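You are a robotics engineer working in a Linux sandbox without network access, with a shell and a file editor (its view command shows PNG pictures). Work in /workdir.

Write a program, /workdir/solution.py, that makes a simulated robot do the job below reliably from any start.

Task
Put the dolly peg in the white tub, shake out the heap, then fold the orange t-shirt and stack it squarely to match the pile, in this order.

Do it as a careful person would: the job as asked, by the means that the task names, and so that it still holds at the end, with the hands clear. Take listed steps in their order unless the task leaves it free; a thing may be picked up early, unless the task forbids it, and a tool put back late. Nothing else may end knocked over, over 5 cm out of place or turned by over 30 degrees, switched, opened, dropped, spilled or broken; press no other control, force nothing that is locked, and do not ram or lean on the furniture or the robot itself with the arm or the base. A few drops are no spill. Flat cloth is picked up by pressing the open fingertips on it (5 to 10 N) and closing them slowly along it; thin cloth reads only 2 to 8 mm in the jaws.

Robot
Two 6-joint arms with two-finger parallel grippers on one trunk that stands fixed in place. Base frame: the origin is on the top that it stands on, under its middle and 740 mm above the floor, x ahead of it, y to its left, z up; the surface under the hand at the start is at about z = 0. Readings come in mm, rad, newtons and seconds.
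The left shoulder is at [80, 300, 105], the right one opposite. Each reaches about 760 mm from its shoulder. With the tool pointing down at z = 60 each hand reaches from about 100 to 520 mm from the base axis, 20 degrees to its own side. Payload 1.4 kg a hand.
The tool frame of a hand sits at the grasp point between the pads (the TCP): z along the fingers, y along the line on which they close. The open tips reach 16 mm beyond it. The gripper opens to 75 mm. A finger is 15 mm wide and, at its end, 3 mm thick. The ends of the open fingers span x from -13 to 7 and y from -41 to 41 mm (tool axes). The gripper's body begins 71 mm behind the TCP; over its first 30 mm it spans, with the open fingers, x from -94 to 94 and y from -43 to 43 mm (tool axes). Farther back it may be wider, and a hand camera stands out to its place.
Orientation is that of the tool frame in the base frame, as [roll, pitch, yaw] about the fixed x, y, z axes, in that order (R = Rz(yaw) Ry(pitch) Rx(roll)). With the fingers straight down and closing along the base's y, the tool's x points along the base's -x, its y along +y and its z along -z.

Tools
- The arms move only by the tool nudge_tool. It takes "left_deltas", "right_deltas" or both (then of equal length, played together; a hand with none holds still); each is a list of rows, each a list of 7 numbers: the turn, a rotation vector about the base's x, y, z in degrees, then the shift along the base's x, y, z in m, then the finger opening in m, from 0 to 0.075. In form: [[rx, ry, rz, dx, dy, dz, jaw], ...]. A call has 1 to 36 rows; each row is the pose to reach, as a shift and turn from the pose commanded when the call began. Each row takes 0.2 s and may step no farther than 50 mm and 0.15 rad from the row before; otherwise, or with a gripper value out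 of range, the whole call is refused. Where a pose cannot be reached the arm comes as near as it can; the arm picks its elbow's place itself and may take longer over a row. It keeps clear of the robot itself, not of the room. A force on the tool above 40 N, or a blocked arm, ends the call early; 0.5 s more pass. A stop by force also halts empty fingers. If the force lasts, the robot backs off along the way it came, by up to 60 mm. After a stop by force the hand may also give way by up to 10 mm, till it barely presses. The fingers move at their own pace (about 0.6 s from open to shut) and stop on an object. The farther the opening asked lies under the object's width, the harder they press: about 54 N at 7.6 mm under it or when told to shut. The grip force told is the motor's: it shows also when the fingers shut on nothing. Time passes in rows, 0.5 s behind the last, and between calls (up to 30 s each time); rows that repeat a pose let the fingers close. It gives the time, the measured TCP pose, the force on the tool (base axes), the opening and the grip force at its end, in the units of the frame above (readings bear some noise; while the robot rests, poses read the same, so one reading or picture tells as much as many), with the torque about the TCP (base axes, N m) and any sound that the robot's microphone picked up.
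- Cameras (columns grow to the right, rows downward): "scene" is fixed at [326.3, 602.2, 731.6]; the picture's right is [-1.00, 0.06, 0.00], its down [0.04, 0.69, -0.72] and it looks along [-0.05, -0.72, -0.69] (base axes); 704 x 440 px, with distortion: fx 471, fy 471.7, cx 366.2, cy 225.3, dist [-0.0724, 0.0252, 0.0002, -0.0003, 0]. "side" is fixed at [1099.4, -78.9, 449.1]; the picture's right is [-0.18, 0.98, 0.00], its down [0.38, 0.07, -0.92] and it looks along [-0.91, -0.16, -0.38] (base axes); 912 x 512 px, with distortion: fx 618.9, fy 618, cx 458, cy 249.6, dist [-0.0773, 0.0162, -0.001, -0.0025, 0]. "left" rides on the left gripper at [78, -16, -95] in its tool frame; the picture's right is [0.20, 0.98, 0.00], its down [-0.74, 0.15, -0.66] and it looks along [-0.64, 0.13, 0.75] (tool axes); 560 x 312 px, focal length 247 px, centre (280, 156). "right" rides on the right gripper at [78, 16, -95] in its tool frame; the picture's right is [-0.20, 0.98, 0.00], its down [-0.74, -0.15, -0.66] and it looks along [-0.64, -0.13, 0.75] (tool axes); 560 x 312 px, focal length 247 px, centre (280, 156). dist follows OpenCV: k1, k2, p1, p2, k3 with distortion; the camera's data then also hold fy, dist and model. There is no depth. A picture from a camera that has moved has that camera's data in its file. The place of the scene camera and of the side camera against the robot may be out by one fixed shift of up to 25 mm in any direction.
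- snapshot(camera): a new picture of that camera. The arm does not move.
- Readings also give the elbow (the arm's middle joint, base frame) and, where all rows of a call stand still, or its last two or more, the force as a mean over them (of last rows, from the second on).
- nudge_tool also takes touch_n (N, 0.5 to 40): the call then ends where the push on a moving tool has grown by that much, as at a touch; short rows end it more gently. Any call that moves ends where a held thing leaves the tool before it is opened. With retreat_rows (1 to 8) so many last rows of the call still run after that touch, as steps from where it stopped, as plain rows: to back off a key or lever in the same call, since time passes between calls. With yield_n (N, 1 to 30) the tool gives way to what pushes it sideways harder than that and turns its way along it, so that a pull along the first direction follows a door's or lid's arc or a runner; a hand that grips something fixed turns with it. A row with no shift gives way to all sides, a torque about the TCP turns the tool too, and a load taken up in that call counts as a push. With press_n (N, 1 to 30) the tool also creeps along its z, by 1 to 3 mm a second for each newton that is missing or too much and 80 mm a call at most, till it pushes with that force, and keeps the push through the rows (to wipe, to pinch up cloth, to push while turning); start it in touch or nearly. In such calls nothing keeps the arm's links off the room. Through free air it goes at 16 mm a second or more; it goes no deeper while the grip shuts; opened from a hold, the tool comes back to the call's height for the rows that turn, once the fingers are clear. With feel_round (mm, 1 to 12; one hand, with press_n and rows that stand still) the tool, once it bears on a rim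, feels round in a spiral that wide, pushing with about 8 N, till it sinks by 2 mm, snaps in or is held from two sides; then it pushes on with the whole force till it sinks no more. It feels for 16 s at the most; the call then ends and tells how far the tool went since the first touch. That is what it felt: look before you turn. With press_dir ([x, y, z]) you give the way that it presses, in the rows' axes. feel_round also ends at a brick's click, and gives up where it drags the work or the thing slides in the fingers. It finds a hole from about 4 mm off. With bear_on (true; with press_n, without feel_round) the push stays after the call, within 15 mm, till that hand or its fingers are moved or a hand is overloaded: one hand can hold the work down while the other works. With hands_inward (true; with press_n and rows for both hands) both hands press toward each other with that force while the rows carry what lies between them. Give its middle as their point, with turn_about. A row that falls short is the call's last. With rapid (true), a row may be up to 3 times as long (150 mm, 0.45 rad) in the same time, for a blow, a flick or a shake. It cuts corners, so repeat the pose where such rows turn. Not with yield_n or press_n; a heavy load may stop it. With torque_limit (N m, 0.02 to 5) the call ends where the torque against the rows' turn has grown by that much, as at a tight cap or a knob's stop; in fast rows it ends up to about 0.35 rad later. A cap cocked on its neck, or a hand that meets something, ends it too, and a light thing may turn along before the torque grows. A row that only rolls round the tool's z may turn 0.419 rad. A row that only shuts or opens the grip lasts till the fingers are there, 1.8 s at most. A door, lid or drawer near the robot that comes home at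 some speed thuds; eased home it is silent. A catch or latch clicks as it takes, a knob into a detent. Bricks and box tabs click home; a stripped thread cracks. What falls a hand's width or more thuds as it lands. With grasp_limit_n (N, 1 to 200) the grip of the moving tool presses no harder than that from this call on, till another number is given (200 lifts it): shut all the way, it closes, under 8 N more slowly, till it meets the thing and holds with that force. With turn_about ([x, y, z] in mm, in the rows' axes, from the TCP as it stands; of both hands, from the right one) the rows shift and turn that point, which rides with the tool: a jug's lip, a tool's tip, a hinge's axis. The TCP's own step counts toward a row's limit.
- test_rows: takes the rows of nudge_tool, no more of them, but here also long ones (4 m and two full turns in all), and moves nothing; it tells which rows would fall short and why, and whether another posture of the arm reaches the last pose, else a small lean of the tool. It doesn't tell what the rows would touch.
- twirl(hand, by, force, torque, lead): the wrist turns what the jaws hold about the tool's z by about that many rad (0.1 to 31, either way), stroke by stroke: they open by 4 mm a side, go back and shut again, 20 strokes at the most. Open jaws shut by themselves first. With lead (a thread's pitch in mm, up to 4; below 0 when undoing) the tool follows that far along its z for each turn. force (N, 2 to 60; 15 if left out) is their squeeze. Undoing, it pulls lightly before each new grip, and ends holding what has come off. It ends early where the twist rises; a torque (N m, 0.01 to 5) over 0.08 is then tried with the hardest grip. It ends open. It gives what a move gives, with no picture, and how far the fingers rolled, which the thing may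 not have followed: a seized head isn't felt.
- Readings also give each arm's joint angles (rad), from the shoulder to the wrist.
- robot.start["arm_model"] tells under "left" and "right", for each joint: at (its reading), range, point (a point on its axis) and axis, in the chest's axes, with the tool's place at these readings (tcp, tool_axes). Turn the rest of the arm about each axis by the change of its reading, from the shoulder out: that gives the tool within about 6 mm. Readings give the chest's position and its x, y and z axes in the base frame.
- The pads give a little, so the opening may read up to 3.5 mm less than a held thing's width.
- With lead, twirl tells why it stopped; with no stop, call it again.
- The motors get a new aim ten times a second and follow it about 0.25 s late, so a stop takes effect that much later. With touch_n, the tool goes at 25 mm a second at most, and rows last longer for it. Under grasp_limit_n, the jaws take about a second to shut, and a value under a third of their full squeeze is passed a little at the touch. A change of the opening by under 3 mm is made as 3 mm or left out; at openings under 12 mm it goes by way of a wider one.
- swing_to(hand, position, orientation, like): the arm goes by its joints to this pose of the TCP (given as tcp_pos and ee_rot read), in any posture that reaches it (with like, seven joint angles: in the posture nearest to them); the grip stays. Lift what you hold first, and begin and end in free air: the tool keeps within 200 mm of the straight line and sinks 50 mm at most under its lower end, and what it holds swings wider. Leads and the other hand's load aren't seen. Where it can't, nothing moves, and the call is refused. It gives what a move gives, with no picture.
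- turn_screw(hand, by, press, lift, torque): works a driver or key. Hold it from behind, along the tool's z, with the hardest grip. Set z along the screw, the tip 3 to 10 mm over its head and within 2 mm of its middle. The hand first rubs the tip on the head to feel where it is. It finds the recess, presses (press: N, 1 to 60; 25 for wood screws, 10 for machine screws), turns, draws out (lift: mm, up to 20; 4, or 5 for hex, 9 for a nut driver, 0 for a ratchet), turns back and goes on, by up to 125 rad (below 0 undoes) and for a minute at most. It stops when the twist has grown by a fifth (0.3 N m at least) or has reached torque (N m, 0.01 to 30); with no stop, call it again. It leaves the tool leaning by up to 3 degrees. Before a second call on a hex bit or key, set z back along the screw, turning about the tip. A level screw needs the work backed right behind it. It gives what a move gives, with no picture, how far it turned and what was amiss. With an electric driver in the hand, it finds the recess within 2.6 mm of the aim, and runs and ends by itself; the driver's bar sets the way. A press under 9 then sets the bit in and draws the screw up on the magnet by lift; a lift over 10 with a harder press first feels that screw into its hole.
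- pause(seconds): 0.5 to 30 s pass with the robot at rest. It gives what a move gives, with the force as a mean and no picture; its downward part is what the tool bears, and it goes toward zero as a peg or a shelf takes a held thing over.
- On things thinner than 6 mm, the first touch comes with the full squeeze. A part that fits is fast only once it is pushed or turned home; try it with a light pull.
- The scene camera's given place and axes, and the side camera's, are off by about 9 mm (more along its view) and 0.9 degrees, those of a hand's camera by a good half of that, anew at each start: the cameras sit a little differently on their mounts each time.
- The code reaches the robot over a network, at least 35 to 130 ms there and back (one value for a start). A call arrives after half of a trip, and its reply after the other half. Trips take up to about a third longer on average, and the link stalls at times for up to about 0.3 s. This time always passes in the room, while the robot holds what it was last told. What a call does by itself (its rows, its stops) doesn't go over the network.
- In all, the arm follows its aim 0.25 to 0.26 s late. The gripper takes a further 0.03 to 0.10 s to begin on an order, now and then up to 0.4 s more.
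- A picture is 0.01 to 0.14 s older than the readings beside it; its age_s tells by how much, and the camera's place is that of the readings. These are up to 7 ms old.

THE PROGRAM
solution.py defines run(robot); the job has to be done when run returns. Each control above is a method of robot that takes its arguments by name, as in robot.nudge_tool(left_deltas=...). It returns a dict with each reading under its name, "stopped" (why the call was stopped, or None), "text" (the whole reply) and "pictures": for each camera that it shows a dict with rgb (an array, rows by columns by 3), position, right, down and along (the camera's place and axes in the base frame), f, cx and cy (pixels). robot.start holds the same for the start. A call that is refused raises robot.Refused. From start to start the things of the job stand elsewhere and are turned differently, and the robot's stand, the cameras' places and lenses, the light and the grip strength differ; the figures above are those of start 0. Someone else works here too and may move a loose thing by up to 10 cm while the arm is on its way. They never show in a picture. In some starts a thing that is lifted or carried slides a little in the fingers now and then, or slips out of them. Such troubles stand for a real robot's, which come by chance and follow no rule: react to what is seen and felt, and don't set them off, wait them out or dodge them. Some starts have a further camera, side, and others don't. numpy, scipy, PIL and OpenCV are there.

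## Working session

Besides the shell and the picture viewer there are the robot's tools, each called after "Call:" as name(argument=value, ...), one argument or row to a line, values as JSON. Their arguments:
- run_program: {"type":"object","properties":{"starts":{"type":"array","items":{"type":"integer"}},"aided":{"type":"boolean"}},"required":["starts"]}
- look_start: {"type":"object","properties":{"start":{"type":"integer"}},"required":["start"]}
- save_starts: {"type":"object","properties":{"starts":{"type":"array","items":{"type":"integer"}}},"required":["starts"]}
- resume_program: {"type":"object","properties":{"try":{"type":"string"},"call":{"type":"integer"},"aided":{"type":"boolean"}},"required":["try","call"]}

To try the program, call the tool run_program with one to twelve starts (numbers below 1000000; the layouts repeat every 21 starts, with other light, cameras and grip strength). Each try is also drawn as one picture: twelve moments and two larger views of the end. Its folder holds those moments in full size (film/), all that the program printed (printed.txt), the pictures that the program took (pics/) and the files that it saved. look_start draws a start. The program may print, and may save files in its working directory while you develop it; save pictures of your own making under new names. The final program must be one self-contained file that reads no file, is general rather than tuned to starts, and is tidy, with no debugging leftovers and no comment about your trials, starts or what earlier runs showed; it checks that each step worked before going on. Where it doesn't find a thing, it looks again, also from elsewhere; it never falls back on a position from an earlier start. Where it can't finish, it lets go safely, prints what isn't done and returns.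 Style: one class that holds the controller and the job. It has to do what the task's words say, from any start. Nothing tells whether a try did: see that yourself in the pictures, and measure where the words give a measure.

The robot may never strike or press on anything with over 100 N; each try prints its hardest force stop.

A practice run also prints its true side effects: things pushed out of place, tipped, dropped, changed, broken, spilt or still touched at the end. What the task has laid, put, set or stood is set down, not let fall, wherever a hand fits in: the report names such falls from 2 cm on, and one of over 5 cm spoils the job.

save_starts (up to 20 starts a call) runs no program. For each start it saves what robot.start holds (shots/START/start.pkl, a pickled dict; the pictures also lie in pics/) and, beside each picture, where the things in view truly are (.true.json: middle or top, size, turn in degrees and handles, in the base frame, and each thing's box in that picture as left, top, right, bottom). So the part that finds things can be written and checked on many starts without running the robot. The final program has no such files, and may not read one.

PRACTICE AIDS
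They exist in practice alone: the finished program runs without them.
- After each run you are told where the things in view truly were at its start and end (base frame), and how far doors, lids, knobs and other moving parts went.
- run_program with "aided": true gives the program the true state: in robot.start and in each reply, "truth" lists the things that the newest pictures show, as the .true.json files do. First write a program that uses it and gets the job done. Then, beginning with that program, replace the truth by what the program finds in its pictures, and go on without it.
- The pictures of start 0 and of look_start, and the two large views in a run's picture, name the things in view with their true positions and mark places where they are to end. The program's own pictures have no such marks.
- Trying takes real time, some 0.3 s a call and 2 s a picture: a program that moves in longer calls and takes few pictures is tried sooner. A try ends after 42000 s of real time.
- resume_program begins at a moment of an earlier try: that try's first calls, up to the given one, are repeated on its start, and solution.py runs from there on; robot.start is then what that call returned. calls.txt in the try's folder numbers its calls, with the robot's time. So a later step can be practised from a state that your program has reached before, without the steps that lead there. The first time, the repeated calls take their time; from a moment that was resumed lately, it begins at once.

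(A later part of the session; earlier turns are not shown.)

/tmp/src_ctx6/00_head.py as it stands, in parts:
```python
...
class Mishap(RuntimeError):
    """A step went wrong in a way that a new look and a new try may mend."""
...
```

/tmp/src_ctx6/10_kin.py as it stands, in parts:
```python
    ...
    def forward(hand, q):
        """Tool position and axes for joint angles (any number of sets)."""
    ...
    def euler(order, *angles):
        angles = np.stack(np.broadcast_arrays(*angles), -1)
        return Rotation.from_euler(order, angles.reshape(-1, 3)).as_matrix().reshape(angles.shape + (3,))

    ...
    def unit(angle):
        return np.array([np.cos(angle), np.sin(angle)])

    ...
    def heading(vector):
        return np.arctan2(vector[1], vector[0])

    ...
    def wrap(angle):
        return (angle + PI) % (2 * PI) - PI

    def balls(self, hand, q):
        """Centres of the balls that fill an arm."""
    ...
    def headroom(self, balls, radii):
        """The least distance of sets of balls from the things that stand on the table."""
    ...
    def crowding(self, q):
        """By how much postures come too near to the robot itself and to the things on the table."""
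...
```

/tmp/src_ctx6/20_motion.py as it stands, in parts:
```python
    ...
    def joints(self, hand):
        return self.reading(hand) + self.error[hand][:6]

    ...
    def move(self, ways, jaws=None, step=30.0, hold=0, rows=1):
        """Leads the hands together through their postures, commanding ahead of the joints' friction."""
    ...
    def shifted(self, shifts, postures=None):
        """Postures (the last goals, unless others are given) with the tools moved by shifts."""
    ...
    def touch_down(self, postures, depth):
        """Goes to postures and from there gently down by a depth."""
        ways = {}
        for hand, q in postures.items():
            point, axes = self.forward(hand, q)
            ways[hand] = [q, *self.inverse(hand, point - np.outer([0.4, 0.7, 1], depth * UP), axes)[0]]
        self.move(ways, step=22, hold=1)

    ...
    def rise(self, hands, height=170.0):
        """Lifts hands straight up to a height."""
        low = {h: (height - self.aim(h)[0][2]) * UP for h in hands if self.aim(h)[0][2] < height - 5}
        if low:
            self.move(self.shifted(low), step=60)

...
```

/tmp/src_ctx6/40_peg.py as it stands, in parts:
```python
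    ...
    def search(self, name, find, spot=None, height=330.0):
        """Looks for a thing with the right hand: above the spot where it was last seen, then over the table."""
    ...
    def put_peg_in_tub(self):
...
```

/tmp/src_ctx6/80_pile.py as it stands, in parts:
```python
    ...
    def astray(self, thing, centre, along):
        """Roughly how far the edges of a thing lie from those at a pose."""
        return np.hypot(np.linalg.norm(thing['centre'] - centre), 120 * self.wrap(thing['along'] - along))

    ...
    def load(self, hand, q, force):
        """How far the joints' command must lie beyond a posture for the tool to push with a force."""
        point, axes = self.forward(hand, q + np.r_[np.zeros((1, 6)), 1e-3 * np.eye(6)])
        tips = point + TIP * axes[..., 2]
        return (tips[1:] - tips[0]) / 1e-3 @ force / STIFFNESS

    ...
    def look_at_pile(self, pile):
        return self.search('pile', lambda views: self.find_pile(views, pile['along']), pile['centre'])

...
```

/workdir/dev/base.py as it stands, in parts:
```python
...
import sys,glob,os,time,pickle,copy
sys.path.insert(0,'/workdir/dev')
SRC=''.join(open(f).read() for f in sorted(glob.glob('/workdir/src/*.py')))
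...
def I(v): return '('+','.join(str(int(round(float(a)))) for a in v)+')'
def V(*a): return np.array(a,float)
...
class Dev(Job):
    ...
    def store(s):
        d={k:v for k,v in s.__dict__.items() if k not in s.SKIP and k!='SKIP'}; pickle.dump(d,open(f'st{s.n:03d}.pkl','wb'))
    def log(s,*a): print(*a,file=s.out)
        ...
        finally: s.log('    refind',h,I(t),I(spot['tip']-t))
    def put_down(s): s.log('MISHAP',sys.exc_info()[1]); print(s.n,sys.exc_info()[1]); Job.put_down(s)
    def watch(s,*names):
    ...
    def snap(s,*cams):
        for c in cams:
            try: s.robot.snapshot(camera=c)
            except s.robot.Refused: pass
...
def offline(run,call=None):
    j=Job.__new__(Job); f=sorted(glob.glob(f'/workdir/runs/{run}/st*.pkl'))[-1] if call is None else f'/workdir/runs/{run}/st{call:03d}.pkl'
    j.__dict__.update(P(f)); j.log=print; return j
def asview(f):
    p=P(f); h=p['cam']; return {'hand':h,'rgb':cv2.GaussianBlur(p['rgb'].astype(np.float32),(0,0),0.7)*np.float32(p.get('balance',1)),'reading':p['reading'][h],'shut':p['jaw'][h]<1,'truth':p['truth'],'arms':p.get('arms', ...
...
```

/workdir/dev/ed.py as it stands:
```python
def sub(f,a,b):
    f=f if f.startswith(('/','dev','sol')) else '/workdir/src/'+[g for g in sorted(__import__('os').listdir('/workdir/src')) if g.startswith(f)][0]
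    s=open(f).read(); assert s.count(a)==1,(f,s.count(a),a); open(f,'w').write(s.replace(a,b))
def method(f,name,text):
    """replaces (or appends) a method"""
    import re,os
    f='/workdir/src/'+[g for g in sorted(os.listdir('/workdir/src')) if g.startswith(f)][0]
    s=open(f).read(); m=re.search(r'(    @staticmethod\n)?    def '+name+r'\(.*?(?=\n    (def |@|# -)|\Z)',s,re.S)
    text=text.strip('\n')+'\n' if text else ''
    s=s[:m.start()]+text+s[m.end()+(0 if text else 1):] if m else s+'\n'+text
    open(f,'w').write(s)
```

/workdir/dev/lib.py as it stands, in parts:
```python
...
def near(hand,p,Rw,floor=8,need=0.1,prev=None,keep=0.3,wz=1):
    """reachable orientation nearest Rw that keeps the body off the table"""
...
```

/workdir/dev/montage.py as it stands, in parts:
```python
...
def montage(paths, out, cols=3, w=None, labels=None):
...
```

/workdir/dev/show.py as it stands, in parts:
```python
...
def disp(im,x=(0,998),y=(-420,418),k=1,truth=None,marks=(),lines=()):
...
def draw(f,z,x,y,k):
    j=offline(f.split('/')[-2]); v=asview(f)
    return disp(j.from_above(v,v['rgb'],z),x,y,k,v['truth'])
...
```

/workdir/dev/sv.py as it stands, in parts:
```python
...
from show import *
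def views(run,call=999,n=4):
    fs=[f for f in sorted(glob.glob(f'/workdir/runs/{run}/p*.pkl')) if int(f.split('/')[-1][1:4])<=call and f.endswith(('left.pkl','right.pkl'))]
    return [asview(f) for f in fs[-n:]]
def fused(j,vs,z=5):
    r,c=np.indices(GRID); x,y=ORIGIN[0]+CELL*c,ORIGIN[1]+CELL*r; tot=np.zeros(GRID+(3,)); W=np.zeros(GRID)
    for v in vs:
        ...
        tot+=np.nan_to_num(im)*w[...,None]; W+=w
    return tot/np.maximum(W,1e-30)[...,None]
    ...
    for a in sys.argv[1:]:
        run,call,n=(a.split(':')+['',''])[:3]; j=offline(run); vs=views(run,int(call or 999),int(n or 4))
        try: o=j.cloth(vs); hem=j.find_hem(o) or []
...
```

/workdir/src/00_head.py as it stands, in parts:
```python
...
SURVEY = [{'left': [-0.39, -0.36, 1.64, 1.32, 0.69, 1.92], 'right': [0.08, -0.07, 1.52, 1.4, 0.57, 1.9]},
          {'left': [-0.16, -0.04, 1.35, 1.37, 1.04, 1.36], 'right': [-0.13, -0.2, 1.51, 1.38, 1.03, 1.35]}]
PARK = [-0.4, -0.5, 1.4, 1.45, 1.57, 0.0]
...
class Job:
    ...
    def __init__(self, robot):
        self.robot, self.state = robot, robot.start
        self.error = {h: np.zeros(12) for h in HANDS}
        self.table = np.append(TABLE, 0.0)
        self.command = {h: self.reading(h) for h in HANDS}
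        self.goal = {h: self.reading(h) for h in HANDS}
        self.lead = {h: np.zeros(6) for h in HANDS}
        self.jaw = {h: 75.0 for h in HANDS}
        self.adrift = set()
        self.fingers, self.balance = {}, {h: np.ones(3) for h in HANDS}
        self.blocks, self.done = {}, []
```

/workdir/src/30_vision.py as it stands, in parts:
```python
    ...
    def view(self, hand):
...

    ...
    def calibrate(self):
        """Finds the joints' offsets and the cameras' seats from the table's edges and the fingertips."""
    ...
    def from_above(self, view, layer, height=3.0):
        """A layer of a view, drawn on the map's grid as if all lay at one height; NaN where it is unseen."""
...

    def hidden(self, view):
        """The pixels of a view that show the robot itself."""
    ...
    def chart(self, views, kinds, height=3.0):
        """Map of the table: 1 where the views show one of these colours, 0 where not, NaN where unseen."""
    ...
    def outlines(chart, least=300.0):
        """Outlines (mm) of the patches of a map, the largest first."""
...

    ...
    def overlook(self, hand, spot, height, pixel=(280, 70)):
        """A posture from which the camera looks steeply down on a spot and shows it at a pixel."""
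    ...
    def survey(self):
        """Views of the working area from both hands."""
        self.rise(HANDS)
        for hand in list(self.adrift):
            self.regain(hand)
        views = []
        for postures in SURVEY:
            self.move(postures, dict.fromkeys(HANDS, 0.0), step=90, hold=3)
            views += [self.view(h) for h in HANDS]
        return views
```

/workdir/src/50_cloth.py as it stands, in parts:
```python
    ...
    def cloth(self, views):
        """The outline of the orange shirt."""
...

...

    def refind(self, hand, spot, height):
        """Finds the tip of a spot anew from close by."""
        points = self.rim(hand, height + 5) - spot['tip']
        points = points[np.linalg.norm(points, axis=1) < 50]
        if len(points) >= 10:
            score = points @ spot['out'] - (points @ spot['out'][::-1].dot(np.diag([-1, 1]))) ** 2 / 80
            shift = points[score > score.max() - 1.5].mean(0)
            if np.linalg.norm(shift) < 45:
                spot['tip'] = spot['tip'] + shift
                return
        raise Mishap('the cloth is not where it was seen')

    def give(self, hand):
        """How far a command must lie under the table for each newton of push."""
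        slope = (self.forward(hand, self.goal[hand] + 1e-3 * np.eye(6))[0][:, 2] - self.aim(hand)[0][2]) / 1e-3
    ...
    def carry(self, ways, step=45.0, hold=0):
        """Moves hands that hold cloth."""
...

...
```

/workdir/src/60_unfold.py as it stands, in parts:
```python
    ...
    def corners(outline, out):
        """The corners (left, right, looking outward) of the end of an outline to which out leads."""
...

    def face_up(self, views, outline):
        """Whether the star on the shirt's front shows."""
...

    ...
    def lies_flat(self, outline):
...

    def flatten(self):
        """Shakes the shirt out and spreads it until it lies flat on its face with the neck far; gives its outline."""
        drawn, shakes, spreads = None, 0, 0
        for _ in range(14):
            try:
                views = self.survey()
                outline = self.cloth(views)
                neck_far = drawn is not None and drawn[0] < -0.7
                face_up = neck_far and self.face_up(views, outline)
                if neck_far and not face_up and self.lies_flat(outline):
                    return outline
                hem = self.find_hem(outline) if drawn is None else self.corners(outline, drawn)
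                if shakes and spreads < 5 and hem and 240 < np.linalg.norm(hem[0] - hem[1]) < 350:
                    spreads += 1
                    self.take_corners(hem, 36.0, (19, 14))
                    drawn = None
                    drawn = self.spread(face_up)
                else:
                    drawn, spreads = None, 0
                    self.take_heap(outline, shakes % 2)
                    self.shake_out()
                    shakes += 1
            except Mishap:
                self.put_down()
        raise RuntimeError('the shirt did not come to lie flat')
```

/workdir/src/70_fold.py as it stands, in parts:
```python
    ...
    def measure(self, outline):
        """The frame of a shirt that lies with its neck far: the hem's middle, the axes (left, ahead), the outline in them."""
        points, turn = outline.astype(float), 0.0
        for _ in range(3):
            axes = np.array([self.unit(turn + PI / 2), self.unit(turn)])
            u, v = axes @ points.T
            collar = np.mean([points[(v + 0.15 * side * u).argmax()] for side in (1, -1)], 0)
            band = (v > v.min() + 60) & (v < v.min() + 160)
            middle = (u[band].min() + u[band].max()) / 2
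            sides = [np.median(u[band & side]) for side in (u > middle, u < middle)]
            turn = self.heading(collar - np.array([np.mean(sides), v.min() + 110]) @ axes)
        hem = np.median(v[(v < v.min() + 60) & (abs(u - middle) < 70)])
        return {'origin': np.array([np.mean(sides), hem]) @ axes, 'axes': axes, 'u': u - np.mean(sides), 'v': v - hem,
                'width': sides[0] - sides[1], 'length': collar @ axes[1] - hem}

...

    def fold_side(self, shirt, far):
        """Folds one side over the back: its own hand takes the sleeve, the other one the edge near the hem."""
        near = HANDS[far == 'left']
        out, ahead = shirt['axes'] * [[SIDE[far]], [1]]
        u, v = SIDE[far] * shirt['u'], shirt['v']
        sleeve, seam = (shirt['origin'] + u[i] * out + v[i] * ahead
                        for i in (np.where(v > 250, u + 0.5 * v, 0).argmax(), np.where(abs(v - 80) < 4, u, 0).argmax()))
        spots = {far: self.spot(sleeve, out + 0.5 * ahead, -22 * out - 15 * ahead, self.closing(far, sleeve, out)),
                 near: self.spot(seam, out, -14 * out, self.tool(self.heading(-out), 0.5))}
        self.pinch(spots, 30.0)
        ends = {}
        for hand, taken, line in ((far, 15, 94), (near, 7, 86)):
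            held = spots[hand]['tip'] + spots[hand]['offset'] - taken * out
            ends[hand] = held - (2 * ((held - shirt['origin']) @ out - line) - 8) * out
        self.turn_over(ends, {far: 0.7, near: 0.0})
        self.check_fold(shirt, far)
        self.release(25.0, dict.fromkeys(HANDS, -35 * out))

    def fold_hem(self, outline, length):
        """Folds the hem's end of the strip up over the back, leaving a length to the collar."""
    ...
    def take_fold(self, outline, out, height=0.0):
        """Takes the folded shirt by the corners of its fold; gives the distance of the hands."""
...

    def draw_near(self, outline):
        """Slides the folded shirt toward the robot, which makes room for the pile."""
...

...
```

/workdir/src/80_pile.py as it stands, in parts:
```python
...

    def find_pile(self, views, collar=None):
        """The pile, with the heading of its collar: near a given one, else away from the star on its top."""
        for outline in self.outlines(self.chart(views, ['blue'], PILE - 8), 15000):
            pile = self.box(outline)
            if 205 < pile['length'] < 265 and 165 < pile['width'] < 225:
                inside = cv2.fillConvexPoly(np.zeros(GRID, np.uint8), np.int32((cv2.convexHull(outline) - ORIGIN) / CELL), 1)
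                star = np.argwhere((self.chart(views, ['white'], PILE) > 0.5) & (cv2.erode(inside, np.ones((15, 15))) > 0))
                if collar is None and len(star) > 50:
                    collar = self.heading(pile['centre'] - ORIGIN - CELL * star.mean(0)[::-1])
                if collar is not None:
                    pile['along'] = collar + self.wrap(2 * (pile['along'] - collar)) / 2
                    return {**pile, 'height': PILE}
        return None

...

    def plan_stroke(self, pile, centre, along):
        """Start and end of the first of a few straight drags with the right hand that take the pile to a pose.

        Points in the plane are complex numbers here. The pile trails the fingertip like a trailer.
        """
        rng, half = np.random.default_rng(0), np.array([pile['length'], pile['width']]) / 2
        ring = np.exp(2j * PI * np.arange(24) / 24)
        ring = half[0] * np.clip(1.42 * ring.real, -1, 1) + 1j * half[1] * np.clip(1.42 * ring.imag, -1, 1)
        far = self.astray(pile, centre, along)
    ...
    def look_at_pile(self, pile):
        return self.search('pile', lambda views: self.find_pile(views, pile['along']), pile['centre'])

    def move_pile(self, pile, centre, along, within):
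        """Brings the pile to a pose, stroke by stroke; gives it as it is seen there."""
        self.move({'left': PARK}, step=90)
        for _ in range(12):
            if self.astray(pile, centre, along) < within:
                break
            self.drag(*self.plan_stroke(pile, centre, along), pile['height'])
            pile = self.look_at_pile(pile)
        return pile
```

```bash
cd /workdir; cat dev/plan.py; cat > /tmp/e.py <<'E'
import sys; sys.path.insert(0,'/workdir/dev')
from ed import *
method('80','find_pile','''
    def find_pile(self, views, known=None):
        """The pile, with the heading of its collar: near to that of a known one, else away from the star on its top."""
        known = known or {'colours': ['blue'], 'height': PILE, 'along': None}
        collar = known['along']
        for outline in self.outlines(self.chart(views, known['colours'], known['height'] - 8), 15000):
            pile = self.box(outline)
            if 200 < pile['length'] < 280 and 165 < pile['width'] < 240:
                inside = cv2.fillConvexPoly(np.zeros(GRID, np.uint8), np.int32((cv2.convexHull(outline) - ORIGIN) / CELL), 1)
                star = np.argwhere((self.chart(views, ['white'], PILE) > 0.5) & (cv2.erode(inside, np.ones((15, 15))) > 0))
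                if collar is None and len(star) > 50:
                    collar = self.heading(pile['centre'] - ORIGIN - CELL * star.mean(0)[::-1])
                if collar is not None:
                    return {**known, **pile, 'along': collar + self.wrap(4 * (pile['along'] - collar)) / 4}
        return None
''')
method('80','plan_stroke','''
    def plan_stroke(self, pile, centre, along, pushed):
        """The first of a few straight strokes that take the pile to a pose: hand, start, end, the fingers' heading.

        A stroke drags on the top or pushes on a side; the pile follows the fingertip like a trailer.
        Points in the plane are complex numbers here.
        """
        rng, half = np.random.default_rng(0), np.array([pile['length'], pile['width']]) / 2
        ring = np.exp(2j * PI * np.arange(24) / 24)
        ring = half[0] * np.clip(1.42 * ring.real, -1, 1) + 1j * half[1] * np.clip(1.42 * ring.imag, -1, 1)
        far = self.astray(pile, centre, along)
        longest, weights = min(22, 5 + far / 4), (0.15, 0.2, 0.25, 0.3, 1.0) if far > 150 else (0.5, 0.5, 1.0)
        hands = HANDS if pushed else HANDS[1:]
        bases = np.array([[BASE_X + 1j * SIDE[h] * BASE_Y] for h in hands])

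        def crowded(points, room):
            return np.maximum(room - self.headroom(np.stack([points.real, points.imag, 0 * points.real], -1), 0), 0)

        def rate(plans):
            middle, turn, cost, strokes = complex(*pile['centre']), np.full(len(plans), pile['along']), 0, []
            for (a, b, c, d), weight in zip(plans.transpose(1, 2, 0), weights):
                collar = np.exp(1j * turn)
                if pushed:
                    a, b = np.array([a, b]) / np.maximum(abs(a), abs(b))
                    inward = -collar * np.where(abs(a) > abs(b), a, 1j * b)
                    grip = a * (half[0] - 28) + 1j * b * (half[1] - 28) - 28 * inward / collar
                    step, tip = 0.45 * longest * (1 + d) * inward * np.exp(0.2j * c), middle + grip * collar
                    start, finger = tip - 28 * inward, inward * np.exp(1j * np.angle((tip - bases) / inward).clip(-1, 1))
                    cost += crowded(start[:, None], 40)
                else:
                    grip, step = a * (half[0] - 42) + 1j * b * (half[1] - 36), longest * (c + 1j * d)
                    start = tip = middle + grip * collar
                    finger = (tip - bases) / abs(tip - bases)
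                    cost += 3 * np.maximum(abs(a), abs(b)) ** 4 + 4 * np.maximum((step / finger[0]).real, 0)
                reach = np.max([abs(p - 130 * finger - bases) + 130 for p in (start, tip + 5 * step)], 0)
                strokes.append((reach, start, tip + 5 * step, np.angle(finger)))
                over = reach.min(0) - REACH
                cost += 5 * np.maximum(over, 0) + np.maximum(over + 50, 0) * (0.2 * (not pushed) + abs(step) / 60) + 0.1 * abs(step)
                for _ in range(5):
                    arm = grip * np.exp(1j * turn)
                    swing = (arm.conj() * step).imag / (GYRATION ** 2 + abs(arm) ** 2)
                    middle, turn = middle + step - 1j * swing * arm, turn + swing
                    cost += 3 * crowded(middle[:, None] + np.exp(1j * turn)[:, None] * ring, 28)
                cost += weight * np.hypot(abs(middle - complex(*centre)), 120 * self.wrap(turn - along))
            return cost, strokes[0]

        best = rng.uniform(-1, 1, (1000, len(weights), 4))
        for spread in 0.5 * 0.92 ** np.arange(36):
            plans = np.r_[best, best[rng.integers(len(best), size=400)] + rng.normal(0, spread, (400, *best[0].shape))].clip(-1, 1)
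            cost, first = rate(plans)
            best = plans[np.argsort(cost)[:20]]
        reach, start, end, headings = (part[..., cost.argmin()] for part in first)
        return hands[reach.argmin()], *(np.array([p.real, p.imag]) for p in (start, end)), headings[reach.argmin()]
''')
method('80','drag','''
    def stroke(self, pile, hand, start, end, heading, pushed):
        """Draws shut fingertips along, just above the table or pressed on the pile's top, where they hold only if steep."""
        def posture(point, z):
            return self.posture(hand, np.append(point, z), axes, ahead=TIP)

        ahead, axes = (end - start) / np.linalg.norm(end - start), self.euler('ZYZ', heading, PI / 2 + 1.1, -1.9 * SIDE[hand])
        height, lift, press = (0.0, 7.0, 0.0) if pushed else (pile['height'], -1.0, PRESS)
        if pushed:
            self.blocks['pile'] = pile
            axes = self.forward(hand, posture(start + 28 * ahead, lift))[1]
            del self.blocks['pile']
        self.move({HANDS[hand == 'left']: PARK}, step=90)
        self.move({hand: [posture(start, z) for z in (150, height + 40)]}, {hand: 0.0}, step=90, hold=1)
        self.touch_down({hand: posture(start, height + 16)}, 22.0)
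        point, turned = self.forward(hand, self.joints(hand))
        height = point[2] + TIP * turned[2, 2] + lift
        way = [posture(p, height) for p in np.linspace(start, end, 2 + int(np.linalg.norm(end - start) / 50))]
        loaded = [q + self.load(hand, q, np.append(PULL * ahead, -press)) for q in way]
        self.move({hand: [way[0] + self.load(hand, way[0], -press * UP), *loaded]}, step=14, hold=1)
        back = end - 20 * pushed * ahead
        self.move({hand: [way[-1], posture(back, height + 40), posture(back, 150)]}, step=45)
        if hand == 'left':
            self.move({hand: PARK}, step=90)
''')
sub('80',"lambda views: self.find_pile(views, pile['along'])","lambda views: self.find_pile(views, pile)")
method('80','move_pile','''
    def move_pile(self, pile, centre, along, within, pushed):
        """Brings the pile to a pose, stroke by stroke; gives it as it is seen there."""
        del self.blocks['pile']
        for _ in range(14):
            if self.astray(pile, centre, along) < within:
                break
            try:
                self.stroke(pile, *self.plan_stroke(pile, centre, along, pushed), pushed)
            except Mishap:
                self.rise(HANDS)
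            pile = self.look_at_pile(pile)
        self.blocks['pile'] = pile
        return pile
''')
E
python3 /tmp/e.py
cat > dev/plan.py <<'E'
import sys,json; sys.path.insert(0,'/workdir/dev')
from base import *
j=Job.__new__(Job); rng=np.random.default_rng(1)
def sim(p,s,e,pushed,c=105):
    m,t=complex(*p['centre']),p['along']; s,e=complex(*s),complex(*e)
    if pushed:
        for k in range(60):
            g=(s-m)*np.exp(-1j*t)
            if (abs(g.real)<114.5 and abs(g.imag)<94.5) or abs(e-s)<2: break
            s+=(e-s)/abs(e-s)
    g=(s-m)*np.exp(-1j*t); st=(e-s)/10; low=100
    for _ in range(10):
        a=g*np.exp(1j*t); w=(a.conjugate()*st).imag/(c*c+abs(a)**2); m+=st-1j*w*a; t+=w
        r=np.exp(2j*PI*np.arange(48)/48); r=m+np.exp(1j*t)*(114.5*np.clip(1.42*r.real,-1,1)+94.5j*np.clip(1.42*r.imag,-1,1)); low=min(low,j.headroom(np.stack([r.real,r.imag,0*r.real],-1),0))
    return {**p,'centre':V(m.real,m.imag),'along':t},low
for k in eval(sys.argv[1]):
    T={}
    for f in glob.glob(f'/workdir/shots/{k}/pics/*.true.json'):
        for t in json.load(open(f))['things']: T[t['name']]=t
    b=[t for n,t in T.items() if 'blue' in n][0]; tub=[t for n,t in T.items() if 'tub' in n][0]
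    j.blocks={'tub':{'centre':V(*tub['centre'][:2]),'along':np.radians(tub['yaw']),'length':tub['size'][0],'width':tub['size'][1],'height':45}}
    home=p={'centre':V(*b['centre'][:2]),'along':np.radians(90+b['yaw']),'length':225,'width':187,'height':42}; txt=f"{k} {I(home['centre'])} {np.degrees(home['along']):.0f}:"
    for c,a,w,pushed in ((V(495,15),PI-0.15,25,False),(home['centre'],home['along'],28,True)):
        if not pushed: j.blocks['packet']={'centre':V(238,10),'along':0,'length':225,'width':190,'height':15}
        hs='';low=100
        for n in range(14):
            seen={**p,'centre':p['centre']+rng.normal(0,4,2),'along':p['along']+rng.normal(0,.03)}
            if j.astray(seen,c,a)<w: break
            h,s,e,hd=j.plan_stroke(seen,c,a,pushed); p,l=sim(p,s,e,pushed); low=min(low,l); hs+=h[0]
            if len(sys.argv)>2: print('   ',h,I(s),I(e-s),round(np.degrees(hd)),I(p['centre']),round(np.degrees(p['along'])))
        j.blocks.pop('packet',0); txt+=f"  {hs} {I(p['centre']-c)} {np.degrees(p['along']-a):.0f}deg gap {low:.0f} |"
    print(txt,flush=True)
E
(python3 dev/plan.py 'range(0,11)' & python3 dev/plan.py 'range(11,21)'; wait) 2>&1 | sort -n
```

```text
import sys,json,glob; sys.path.insert(0,'/workdir/dev')
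from base import *
def things(k):
    t=json.load(open(glob.glob(f'/workdir/shots/{k}/pics/*scene*.true.json')[0]))['things']; return {a['name']:a for a in t}
def blk(t,long=1):
    return {'centre':V(*t['centre'][:2]),'length':t['size'][1],'width':t['size'][0],'along':np.radians(t['yaw'])+PI/2,'height':t['centre'][2]+t['size'][2]/2}
def sim(p,s,e,G):
    m=complex(*p['centre']); t=p['along']; g=(complex(*s)-m)*np.exp(-1j*t); d=complex(*(e-s))/20
    for _ in range(20):
        a=g*np.exp(1j*t); w=(a.conjugate()*d).imag/(G*G+abs(a)**2); m+=d-1j*w*a; t+=w
    return {**p,'centre':V(m.real,m.imag),'along':t},g
if __name__=='__main__':
  j=offline('026_start7'); rng=np.random.default_rng(1)
  for k in eval(sys.argv[1]):
    T=things(k); j.blocks={'tub':blk(T['white tub']),'packet':{'centre':V(235,10),'length':222,'width':190,'along':0,'height':25}}; p=home=blk(T['folded blue t-shirt']); out=[]
    for c,a,w in ((V(510,25),PI-0.2,25),(home['centre'],home['along'],10)):
        out.append('||'); t0=time.time()
        for i in range(8):
            err=np.hypot(np.linalg.norm(p['centre']-c),120*j.wrap(p['along']-a))
            if err<w: break
            h='';s,e=j.plan_stroke(p,c,a); p,g=sim(p,s+rng.normal(0,4,2),e+rng.normal(0,4,2),100); out.append(f'{np.hypot(s[0]-60,s[1]+300):.0f}'+I([g.real,g.imag])+I(e-s))
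        out.append(f'err {err:.0f} {(time.time()-t0)/max(i,1):.1f}s')
    print(k,I(home['centre']),round(np.degrees(home['along'])-90),*out)
                                 ~~~^^^^^^^^^^
                                 ~~~^^^^^^^^^^
    j.blocks={'tub':{'centre':V(*tub['centre'][:2]),'along':np.radians(tub['yaw']),'length':tub['size'][0],'width':tub['size'][1],'height':45}}
    j.blocks={'tub':{'centre':V(*tub['centre'][:2]),'along':np.radians(tub['yaw']),'length':tub['size'][0],'width':tub['size'][1],'height':45}}
  File "/workdir/dev/plan.py", line 21, in <module>
  File "/workdir/dev/plan.py", line 21, in <module>
KeyError: 'centre'
KeyError: 'centre'
Traceback (most recent call last):
Traceback (most recent call last):
```

```bash
cd /workdir; python3 - <<'E'
import sys; sys.path.insert(0,'/workdir/dev')
from ed import *
sub('dev/plan.py',"b=[t for n,t in T.items() if 'blue' in n][0]; tub=[t for n,t in T.items() if 'tub' in n][0]","b=T['folded blue t-shirt']; tub=T['white tub']")
E
time (python3 dev/plan.py 'range(0,11)' & python3 dev/plan.py 'range(11,21)'; wait) 2>&1 | sort -n
```

```text
0 (807,-180) 85:  rrrrrr (5,5) 3deg gap 17 |  lllrrrr (-4,-7) 4deg gap 17 |
1 (761,-186) 118:  rrr (18,2) 2deg gap 34 |  llrr (-15,-11) 4deg gap 41 |
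2 (763,-242) 110:  rrr (14,8) 5deg gap 31 |  lllrrr (-6,-3) -2deg gap 16 |
3 (812,-163) 120:  rrrrr (4,4) 1deg gap 23 |  lrlrr (2,-1) 1deg gap 26 |
4 (777,-206) 110:  rrrr (1,5) 5deg gap 25 |  lllrrr (-1,-2) 1deg gap 13 |
5 (797,-202) 87:  rrrrrr (1,10) 3deg gap 20 |  llrrrrrrrrrrrr (27,26) 10deg gap 25 |
6 (763,-157) 95:  rrrr (11,4) 4deg gap 27 |  llrlrr (3,-9) 2deg gap 22 |
7 (745,-189) 107:  rrr (14,5) 5deg gap 33 |  llrrr (-8,21) 4deg gap 15 |
8 (770,-216) 117:  rrr (15,6) 6deg gap 25 |  llrrrr (-1,2) 1deg gap 25 |
9 (774,-156) 71:  rrrrrr (3,1) 2deg gap 22 |  llrrr (3,7) 10deg gap 17 |
10 (730,-194) 98:  rrrr (1,-2) 3deg gap 22 |  llrrrrrrrrrrrr (20,-11) 19deg gap 23 |
11 (777,-220) 118:  rrrr (10,1) 2deg gap 27 |  lllrrr (-7,-5) -0deg gap 17 |
12 (762,-174) 101:  rrrr (8,3) 5deg gap 29 |  llrrrr (-3,4) 10deg gap 19 |
13 (734,-267) 97:  rrrrr (7,1) 3deg gap 27 |  llrlrr (9,2) 7deg gap 20 |
14 (776,-214) 98:  rrrr (7,-1) 4deg gap 26 |  llrrrr (9,11) 11deg gap 21 |
15 (770,-155) 73:  rrrrrr (10,-1) 2deg gap 24 |  llrlr (-11,16) 9deg gap 26 |
16 (765,-226) 87:  rrrrrr (0,6) 5deg gap 24 |  llrrrrr (-4,-8) -0deg gap 21 |
17 (748,-221) 110:  rrr (17,-7) 4deg gap 28 |  llrr (-12,6) 3deg gap 22 |
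18 (770,-180) 104:  rrrr (8,-1) 5deg gap 32 |  lrlrrr (-7,-13) -1deg gap 20 |
19 (756,-229) 83:  rrrrrr (3,1) -1deg gap 19 |  llrlrr (6,3) 4deg gap 25 |
20 (800,-194) 125:  rrrr (5,2) 4deg gap 25 |  llrrr (-9,-7) 1deg gap 24 |
real	2m34.114s
user	3m59.974s
sys	0m53.134s
```

```bash
cd /workdir; cat > src/90_job.py <<'E'

    # ---- The job ----

    def fold(self, outline, pile):
        """Folds the flat shirt to the pile's size and draws it near; gives its outline."""
        shirt = self.measure(outline)
        for hand in HANDS[::-1]:
            self.fold_side(shirt, hand)
            outline = self.cloth(self.survey())
            shirt['u'], shirt['v'] = shirt['axes'] @ (outline - shirt['origin']).T
        self.fold_hem(outline, pile['length'])
        self.draw_near(self.cloth(self.survey()))
        return self.cloth(self.survey())

    def stack(self, outline, home):
        """Brings the pile within reach of both hands, lays the folded shirt on it and pushes it back."""
        self.blocks['shirt'] = {**self.box(outline), 'height': 15.0}
        pile = self.move_pile(home, np.array([495.0, 15.0]), PI - 0.15, 25, False)
        del self.blocks['shirt']
        self.lay_on(pile, self.take_fold(self.cloth(self.survey()), self.unit(PI)))
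        self.survey()
        pile = self.look_at_pile({**pile, 'colours': ['blue', 'orange'], 'height': PILE + 14})
        self.move_pile(pile, home['centre'], home['along'], 28, True)
E
python3 - <<'E'
import sys; sys.path.insert(0,'/workdir/dev')
from ed import *
sub('80',"                over = reach.min(0) - REACH\n","                over = reach.min(0) - REACH\n                cost += 20 * (len(strokes) == 1) * np.maximum(3 - abs(step), 0)\n")
s=open('/workdir/dev/base.py').read()
s=s.replace("    def put_down(s):","""    def tell(s,what=''):
        T={}
        for c in ('scene','side'):
            s.snap(c); T.update({t['name']:t for t in s.truth or []})
        s.log('TRUE',what,*[f"{n.split()[1]} {I(t['centre'][:2])} {t['yaw']:.0f}" for n,t in T.items() if n.startswith('folded')],*[f"orange {' '.join(map(I,t['corners']))} neck {I(t['neck'])}" for n,t in T.items() if n.startswith('orange')])
    def stroke(s,p,h,a,b,hd,pushed):
        s.log('STROKE',h,'pile',I(p['centre']),round(np.degrees(p['along'])),I([p['length'],p['width']]),'at',I(a),'by',I(b-a),'heading',round(np.degrees(hd)))
        try: Job.stroke(s,p,h,a,b,hd,pushed)
        finally: s.tell()
    def put_down(s):""")
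open('/workdir/dev/base.py','w').write(s)
E
cat > solution.py <<'E'
import sys,traceback; sys.path.insert(0,'/workdir/dev')
from base import *
class D(Dev):
    def check_fold(s,shirt,far):
        s.log('FRAME',far,I(shirt['origin']),shirt['axes'][1])
        for h in HANDS: s.view(h)
        s.snap('side')
    def lay_on(s,p,span):
        s.log('LAY',p,span); s.snap('side'); Job.lay_on(s,p,span); s.tell('laid')
def run(robot):
    j=D(robot,('015_start1',150))
    try:
        j.survey(); j.move({'left':PARK},step=90); j.search('tub',j.find_tub); home=j.look_at_pile(j.search('pile',j.find_pile)); j.blocks['pile']=home; j.log('HOME',home)
        o=j.fold(j.cloth(j.survey()),home)
        j.stack(o,home); j.tell('end')
    except Exception as e: print(j.n,repr(e)); j.log(traceback.format_exc()); j.snap('scene','side')
    j.store()
E
python3 -c "
import sys; sys.path.insert(0,'dev')
import base"
```

```text
(no output)
```

Call:
resume_program(
  try="015_start1",
  call=150,
  aided=true,
)

```text
start 1: the program ran to its end; ended at 250 s after 68 calls; force stops 0; side effects: star tee is still touched; picture: runs/032_start1/film.png
truly, at the start (base frame, mm): dolly peg middle [451.0, -272.0, 9.0], turned 3.0 degrees; dolly tub top [538.0, -276.0, 4.0], turned 2.0 degrees; orange t-shirt middle [236.0, -197.0, 32.0], its own corners (two of the hem, then the upper outer ends) [[240.0, -276.0, 1.0], [231.0, -204.0, 1.0], [334.0, -148.0, 1.0], [159.0, -252.0, 1.0]], the middle of its top edge [258.0, -113.0, 5.0], 21% lying open; white tub middle [538.0, -276.0, 23.0], turned 2.0 degrees; brass thumb nut middle [500.0, 336.0, -185.0], turned -180.0 degrees; brass thumb nut middle [554.0, 336.0, -185.0], turned -180.0 degrees; fretwork board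 middle [527.0, 228.0, -190.0], turned 180.0 degrees; brass thumb nut middle [608.0, 336.0, -185.0], turned -180.0 degrees; folded blue t-shirt middle [761.0, -186.0, 31.0], turned 28.0 degrees; folded white t-shirt middle [773.0, -184.0, 10.0], turned 25.0 degrees
truly, at the end (base frame, mm): dolly peg middle [543.0, -272.0, 13.0], turned 0.0 degrees; dolly tub top [538.0, -276.0, 4.0], turned 2.0 degrees; orange t-shirt middle [369.0, 109.0, 7.0], its own corners (two of the hem, then the upper outer ends) [[175.0, 28.0, 10.0], [205.0, 168.0, 15.0], [465.0, 244.0, 24.0], [466.0, 124.0, 23.0]], the middle of its top edge [566.0, 103.0, 2.0], 69% lying open; brass thumb nut middle [500.0, 336.0, -185.0], turned -180.0 degrees; fretwork board middle [527.0, 228.0, -190.0], turned 180.0 degrees; brass thumb nut middle [554.0, 336.0, -185.0], turned -180.0 degrees; brass thumb nut middle [608.0, 336.0, -185.0], turned -180.0 degrees
216 Mishap('the cloth is not in the fingers')
```

```bash
cd /workdir; sed -n '/HOME/,$p' runs/032_start1/log.txt | grep -v -E 'survey|^ +(File|\^|~)' | cut -c1-190 | head -40; ls runs/032_start1/*.png | xargs -n1 basename | tr '\n' ' '
```

```text
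HOME {'colours': ['blue'], 'height': 42.0, 'along': np.float64(2.064737707730396), 'centre': array([ 754.82, -186.94]), 'length': 224.14962768554688, 'width': 187.84715270996094}
[188] pinch<fold_side t=210/51  |r (467,-127,69) e(-4,-1,-2) F(-2,0,0) w=75.0 |l (228,-59,67) e(0,-2,-2) F(1,-1,2) w=75.0
    refind right (488,-146) (-1,-1)
    refind left (230,-78) (-7,0)
[191] pinch<fold_side t=212/54  |r (467,-128,55) e(-3,-3,4) F(-7,-3,-2) w=30.1 |l (223,-58,50) e(2,-1,1) F(0,1,3) w=29.5
[192] touch_down<pinch t=214/71  |r (468,-128,21) e(-2,-2,13) F(5,2,8) w=30.1 |l (224,-61,16) e(3,-4,10) F(0,2,6) w=29.7
[193] press<pinch t=214/86  |r (468,-128,20) e(-2,-2,13) F(7,2,8) w=30.1 |l (225,-63,15) e(4,-6,15) F(0,2,10) w=29.7
[194] pinch<fold_side t=217/136  |r (468,-124,20) e(-2,2,13) F(-2,0,4) w=2.4 |l (225,-69,15) e(4,-12,15) F(0,1,9) w=2.0
[195] pinch<fold_side t=218/151  |r (476,-122,51) e(6,4,10) F(-6,-2,0) w=2.2 |l (223,-62,36) e(3,-6,-3) F(-1,0,-2) w=1.8
[196] turn_over<fold_side t=222/206  |r (438,112,31) e(-3,4,3) F(0,0,2) w=2.2 |l (209,36,25) e(-1,-1,-1) F(0,-2,1) w=1.8
FRAME right (133,67) [1.   0.09]
[200] release<fold_side t=228/296  |l (209,36,25) e(0,0,-1) F(-2,-2,0) w=24.6 |r (439,115,27) e(-2,7,-1) F(-2,-3,2) w=24.6
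[201] release<fold_side t=230/321  |l (209,67,98) e(3,-4,7) F(-1,0,-2) w=24.6 |r (439,147,88) e(2,4,-5) F(3,3,1) w=24.6
[209] pinch<fold_side t=241/339  |l (472,269,71) e(3,2,0) F(2,0,2) w=75.0 |r (193,196,64) e(-4,2,-3) F(0,0,2) w=75.0
    refind left (482,290) (-3,-7)
    refind right (196,218) (-13,39)
[212] pinch<fold_side t=243/352  |l (458,261,47) e(-1,1,-2) F(5,0,0) w=30.4 |r (189,239,54) e(3,7,7) F(-2,-6,0) w=30.4
[213] touch_down<pinch t=245/377  |l (464,260,17) e(5,1,10) F(1,0,8) w=30.4 |r (186,236,23) e(0,4,19) F(0,-4,12) w=30.1
[214] press<pinch t=245/391  |l (466,260,16) e(7,1,14) F(-2,1,10) w=30.4 |r (186,237,24) e(0,5,30) F(1,-5,13) w=30.4
[215] pinch<fold_side t=248/436  |l (472,258,16) e(13,-1,14) F(-1,1,7) w=2.0 |r (185,240,23) e(-1,7,29) F(0,-6,11) w=0.0
[216] pinch<fold_side t=249/458  |l (457,257,34) e(-2,-2,-5) F(0,-1,-3) w=2.0 |r (186,232,27) e(-1,0,-10) F(0,2,-3) w=0.0
Traceback (most recent call last):
base.Mishap: the cloth is not in the fingers

film.png p152_left.png p153_right.png p155_left.png p156_right.png p159_right.png p161_right.png p163_right.png p165_right.png p167_right.png p169_right.png p171_right.png p173_right.png p175_right.png p177_right.png p179_right.png p181_right.png p183_left.png p184_right.png p186_left.png p187_right.png p189_right.png p190_left.png p197_left.png p198_right.png p199_side.png p204_left.png p205_right.png p207_left.png p208_right.png p210_left.png p211_right.png p217_scene.png p218_side.png 
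```

```bash
cd /workdir; R=runs/032_start1; python3 - <<'E'
import sys; sys.path.insert(0,'/workdir/dev')
from sv import *
R='/workdir/runs/032_start1/'; j=offline('032_start1')
ims=[R+'p197_left.png',R+'p198_right.png',cv2.imread(R+'p199_side.png')[100:412,250:810],R+'p211_right.png']
a=[draw(R+f,z,(90,640),(-200,340),1.1) for f,z in (('p197_left.pkl',12),('p198_right.pkl',12),('p211_right.pkl',5))]+[disp(fused(j,views('032_start1',208)),(90,640),(-200,340),1.1)]
ims+=[np.hstack(a[:2])[:,:560],np.hstack(a[2:])[:,:600]]
montage(ims,'/workdir/view/a.png',3,None)
E
```

```text
(no output)
```

View /workdir/view/a.png

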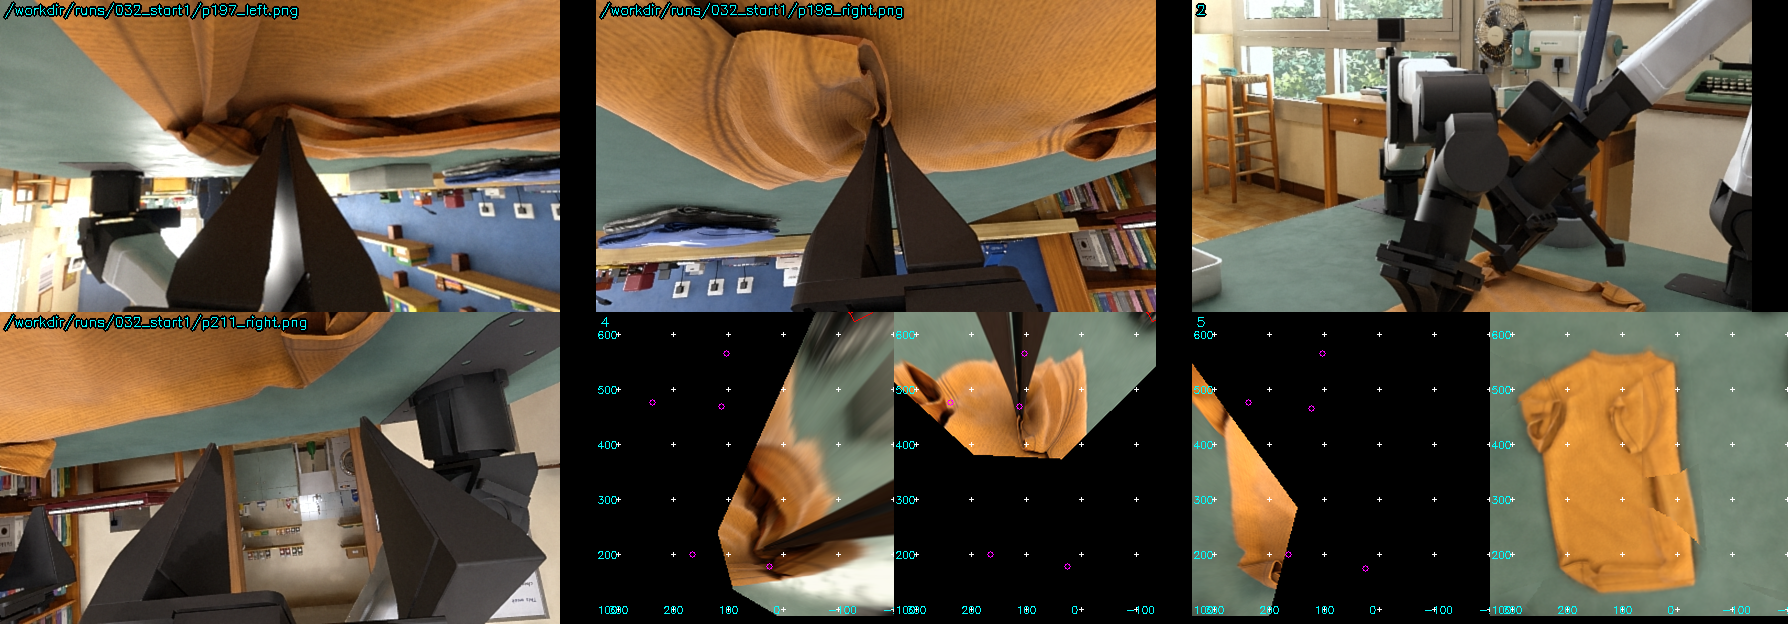

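```bash
cd /workdir; cat > /tmp/t.py <<'E'
import sys; sys.path.insert(0,'/workdir/dev')
from sv import *
j=offline('032_start1'); vs=views('032_start1',208)
r,c=np.indices(GRID); x,y=ORIGIN[0]+CELL*c,ORIGIN[1]+CELL*r; area=(x>110)&(x<620)&(y>-130)&(y<250)
def slant(h,q,other):
    v={**[v for v in vs if v['hand']==h][0],'reading':np.array(q)-j.error[h][:6]}; v['arms']=[j.balls(k,q if k==h else other) for k in HANDS]
    e=j.eye(v)[0]; seen=np.isfinite(j.from_above(v,np.where(j.hidden(v),np.nan,1.),5))
    return np.where(seen,np.hypot(x-e[0],y-e[1])/e[2],2),e
base=2
for S in SURVEY:
    for h,o in (HANDS,HANDS[::-1]):
        s,e=slant(h,S[h],S[o]); base=np.minimum(base,s); print(h,I(e))
print((base[area]**2).mean(),base[area].max())
res=[]; rng=np.random.default_rng(0)
def cand(h):
    return j.overlook(h,V(rng.uniform(220,420),rng.uniform(-80,30) if h=='right' else rng.uniform(60,200)),rng.uniform(290,350),(rng.uniform(120,440),rng.uniform(50,120)))
for _ in range(260):
    q={h:cand(h).round(2) for h in HANDS}
    if j.crowding(q)>0: continue
    b=np.minimum(base,np.minimum(slant('left',q['left'],q['right'])[0],slant('right',q['right'],q['left'])[0]))
    res.append(((b[area]**2).mean(),b[area].max(),q,b))
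res.sort(key=lambda t:t[0]); print(len(res))
for t in res[:3]: print(t[:3])
montage([disp(np.clip(b,0,1),(60,700),(-300,380),0.9) for b in (base,res[0][3])],'/workdir/view/a.png',2,None)
E
python3 /tmp/t.py
```

```text
left (304,267,472)
right (340,-158,450)
left (337,204,415)
right (284,-191,410)
0.18744694549894175 0.993290699731319
224
(np.float64(0.12908353478706602), np.float64(0.9019236182149601), {'left': array([0.28, 0.23, 1.38, 1.38, 1.01, 1.91]), 'right': array([0.54, 0.24, 1.43, 1.26, 1.11, 1.41])})
(np.float64(0.1317235153826835), np.float64(0.7861987211547468), {'left': array([ 0.41, -0.04,  1.67,  1.36,  0.98,  1.23]), 'right': array([0.41, 0.37, 1.25, 0.95, 1.08, 1.4 ])})
(np.float64(0.13256516010338562), np.float64(0.8654750680481863), {'left': array([0.16, 0.26, 1.37, 1.32, 1.09, 1.51]), 'right': array([ 0.48, -0.09,  1.74,  1.38,  1.04,  1.74])})
```

```bash
cd /workdir; cat > src/90_job.py <<'E'

    # ---- The job ----

    def attempt(self, step, *arguments):
        """Does a step on the shirt's outline; after a mishap, lets go, looks anew and grasps a little deeper."""
        for depth in (0.0, 7.0, 12.0):
            self.depth = depth
            try:
                return step(self.cloth(self.survey()), *arguments)
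            except Mishap:
                self.put_down()
        raise Mishap('the shirt keeps escaping the fingers')

    def fold(self, outline, pile):
        """Folds the flat shirt to the pile's size and draws it near."""
        shirt = self.measure(outline)
        for hand in HANDS[::-1]:
            self.attempt(self.fold_side, shirt, hand)
        self.attempt(self.fold_hem, pile['length'])
        self.attempt(self.draw_near)

    def stack(self, home):
        """Brings the pile within reach of both hands, lays the folded shirt on it and pushes it back."""
        self.blocks['shirt'] = {**self.box(self.cloth(self.survey())), 'height': 15.0}
        pile = self.move_pile(home, np.array([495.0, 15.0]), PI - 0.15, 25, False)
        del self.blocks['shirt']
        self.lay_on(pile, self.attempt(self.take_fold, self.unit(PI)))
        self.survey()
        pile = self.look_at_pile({**pile, 'colours': ['blue', 'orange'], 'height': PILE + 14})
        self.move_pile(pile, home['centre'], home['along'], 28, True)
E
python3 - <<'E'
import sys; sys.path.insert(0,'/workdir/dev')
from ed import *
sub('00',"'right': [-0.13, -0.2, 1.51, 1.38, 1.03, 1.35]}]","'right': [-0.13, -0.2, 1.51, 1.38, 1.03, 1.35]},\n          {'left': [0.41, -0.04, 1.67, 1.36, 0.98, 1.23], 'right': [0.41, 0.37, 1.25, 0.95, 1.08, 1.4]}]")
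sub('00',"self.blocks, self.done = {}, []","self.blocks, self.depth = {}, 0.0")
sub('30',"        for postures in SURVEY:\n","        for postures in SURVEY[::-1]:\n")
sub('dev/sv.py',"call=999,n=4","call=999,n=6"); sub('dev/sv.py',"int(n or 4)","int(n or 6)")
method('50','rim','''
    def rim(self, view, height):
        """The points of the shirt's outline that a view shows."""
        chart = self.chart([view], ['orange'], height)
        rim = (chart > 0.5) & (cv2.dilate(np.uint8(chart <= 0.5), np.ones((3, 3))) > 0)
        return ORIGIN + CELL * np.argwhere(rim)[:, ::-1]
''')
method('50','refind','''
    def refind(self, hand, spot, height):
        """Finds the tip of a spot anew from close by; the flatter the camera looks at it, the less that counts."""
        view = self.view(hand)
        sight = self.eye(view)[0] - np.append(spot['tip'], height)
        trust = np.interp(sight[2] / np.linalg.norm(sight), [0.5, 0.75], [0, 1])
        points = self.rim(view, height + 5) - spot['tip']
        points = points[np.linalg.norm(points, axis=1) < 50]
        if len(points) >= 10:
            score = points @ spot['out'] - (points @ spot['out'][::-1].dot(np.diag([-1, 1]))) ** 2 / 80
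            spot['tip'] = spot['tip'] + trust * points[score > score.max() - 1.5].mean(0)
        elif trust > 0.5:
            raise Mishap('the cloth is not where it was seen')
''')
sub('50','''    @staticmethod
    def spot(tip, out, offset, axes):
        """A grasp at an offset from a tip of the outline; out leads off the cloth there."""
        return {'tip': np.array(tip, float), 'out': out / np.linalg.norm(out), 'offset': offset, 'axes': axes}''','''    def spot(self, tip, out, offset, axes):
        """A grasp at an offset from a tip of the outline; out leads off the cloth there."""
        out = out / np.linalg.norm(out)
        return {'tip': np.array(tip, float), 'out': out, 'offset': offset - self.depth * out, 'axes': axes}''')
sub('70',"def fold_side(self, shirt, far):","def fold_side(self, outline, shirt, far):")
sub('70',"        u, v = SIDE[far] * shirt['u'], shirt['v']\n","        u, v = np.array([out, ahead]) @ (outline - shirt['origin']).T\n")
sub('70',"self.spot(seam, out, -14 * out,","self.spot(seam, out, -17 * out,")
sub('70',"        self.check_fold(shirt, far)\n","""        for _ in range(2):
            u, v = np.array([out, ahead]) @ (self.rim(self.view(far), 12.0) - shirt['origin']).T
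            edge = u[(abs(v - shirt['length'] + 90) < 40) & (u > 50) & (u < 170)]
            if len(edge) < 10 or np.percentile(edge, 70) < 100:
                break
            self.carry(self.shifted({far: np.append(-min(2 * (np.percentile(edge, 70) - 94), 60) * out, 0)}), step=20)
""")
sub('70',"""'axes': axes, 'u': u - np.mean(sides), 'v': v - hem,
                'width'""","""'axes': axes,
                'width'""")
sub('60',"spreads += 1\n","spreads, self.depth = spreads + 1, 3.0 * (spreads % 3)\n")
E
cat > solution.py <<'E'
import sys,traceback; sys.path.insert(0,'/workdir/dev')
from base import *
class D(Dev):
    def lay_on(s,p,span):
        s.log('LAY',I(p['centre']),round(np.degrees(p['along'])),round(span)); s.snap('side'); Job.lay_on(s,p,span); s.tell('laid')
    def survey(s):
        v=Job.survey(s); s.log('LOOK',s.n,sys._getframe(1).f_code.co_name); return v
    def measure(s,o):
        m=Job.measure(s,o); s.log('MEASURE',I(m['origin']),m['axes'][1],I([m['width'],m['length'],cv2.contourArea(o)])); return m
def run(robot):
    j=D(robot)
    try:
        j.calibrate(); j.put_peg_in_tub(); home=j.look_at_pile(j.search('pile',j.find_pile,V(700,-200))); j.blocks['pile']=home; j.log('HOME',I(home['centre']),round(np.degrees(home['along'])),I([home['length'],home['width']]))
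        j.fold(j.flatten(),home)
        j.stack(home); j.tell('end')
    except Exception as e: print(j.n,repr(e)); j.log(traceback.format_exc()); j.snap('scene','side')
    j.store()
E
python3 - <<'E'
import sys; sys.path.insert(0,'/workdir/dev')
from sv import *
j=offline('032_start1',208); j.depth=0
for r,c in (('025_start12',152),('025_start2',154),('026_start7',139),('026_start11',139),('026_start17',142),('026_start0',143),('015_start1',150)):
    j=offline(r); vs=views(r,c,4); o=j.cloth(vs); m=j.measure(o); print(r,j.face_up(vs,o),j.lies_flat(o),I([m['width'],m['length'],cv2.contourArea(o)]),*map(I,j.corners(o,j.unit(PI))))
j=offline('032_start1',198); v=asview('/workdir/runs/032_start1/p198_right.pkl'); o=j.cloth(views('032_start1',187,4)); s=j.measure(o)
u,v=s['axes']*[[-1],[1]]@(j.rim(v,12.)-s['origin']).T; print(np.sort(u[(abs(v-s['length']+90)<40)&(u>50)&(u<170)]).round()[::4])
E
python3 -m pyflakes <(cat src/*.py) 2>&1 | head
```

```text
025_start12 True True (306,426,131222) (122,-86) (136,218)
025_start2 False False (319,360,112818) (154,-82) (166,234)
026_start7 False True (304,414,123032) (150,-104) (172,192)
026_start11 True True (302,423,130570) (146,-88) (142,192)
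026_start17 True False (276,414,113458) (140,-68) (174,184)
026_start0 False False (258,422,108428) (166,-108) (158,160)
015_start1 False True (308,443,137720) (172,-62) (170,218)
[105. 105. 106. 107. 107. 107. 108. 108. 108. 109. 109. 110.]
python3.13: No module named pyflakes
```

```bash
cd /workdir; sed -i 's/self.rim(self.view(far), 12.0)/self.rim(self.view(far), 18.0)/' src/70_fold.py
```

```text
(no output)
```

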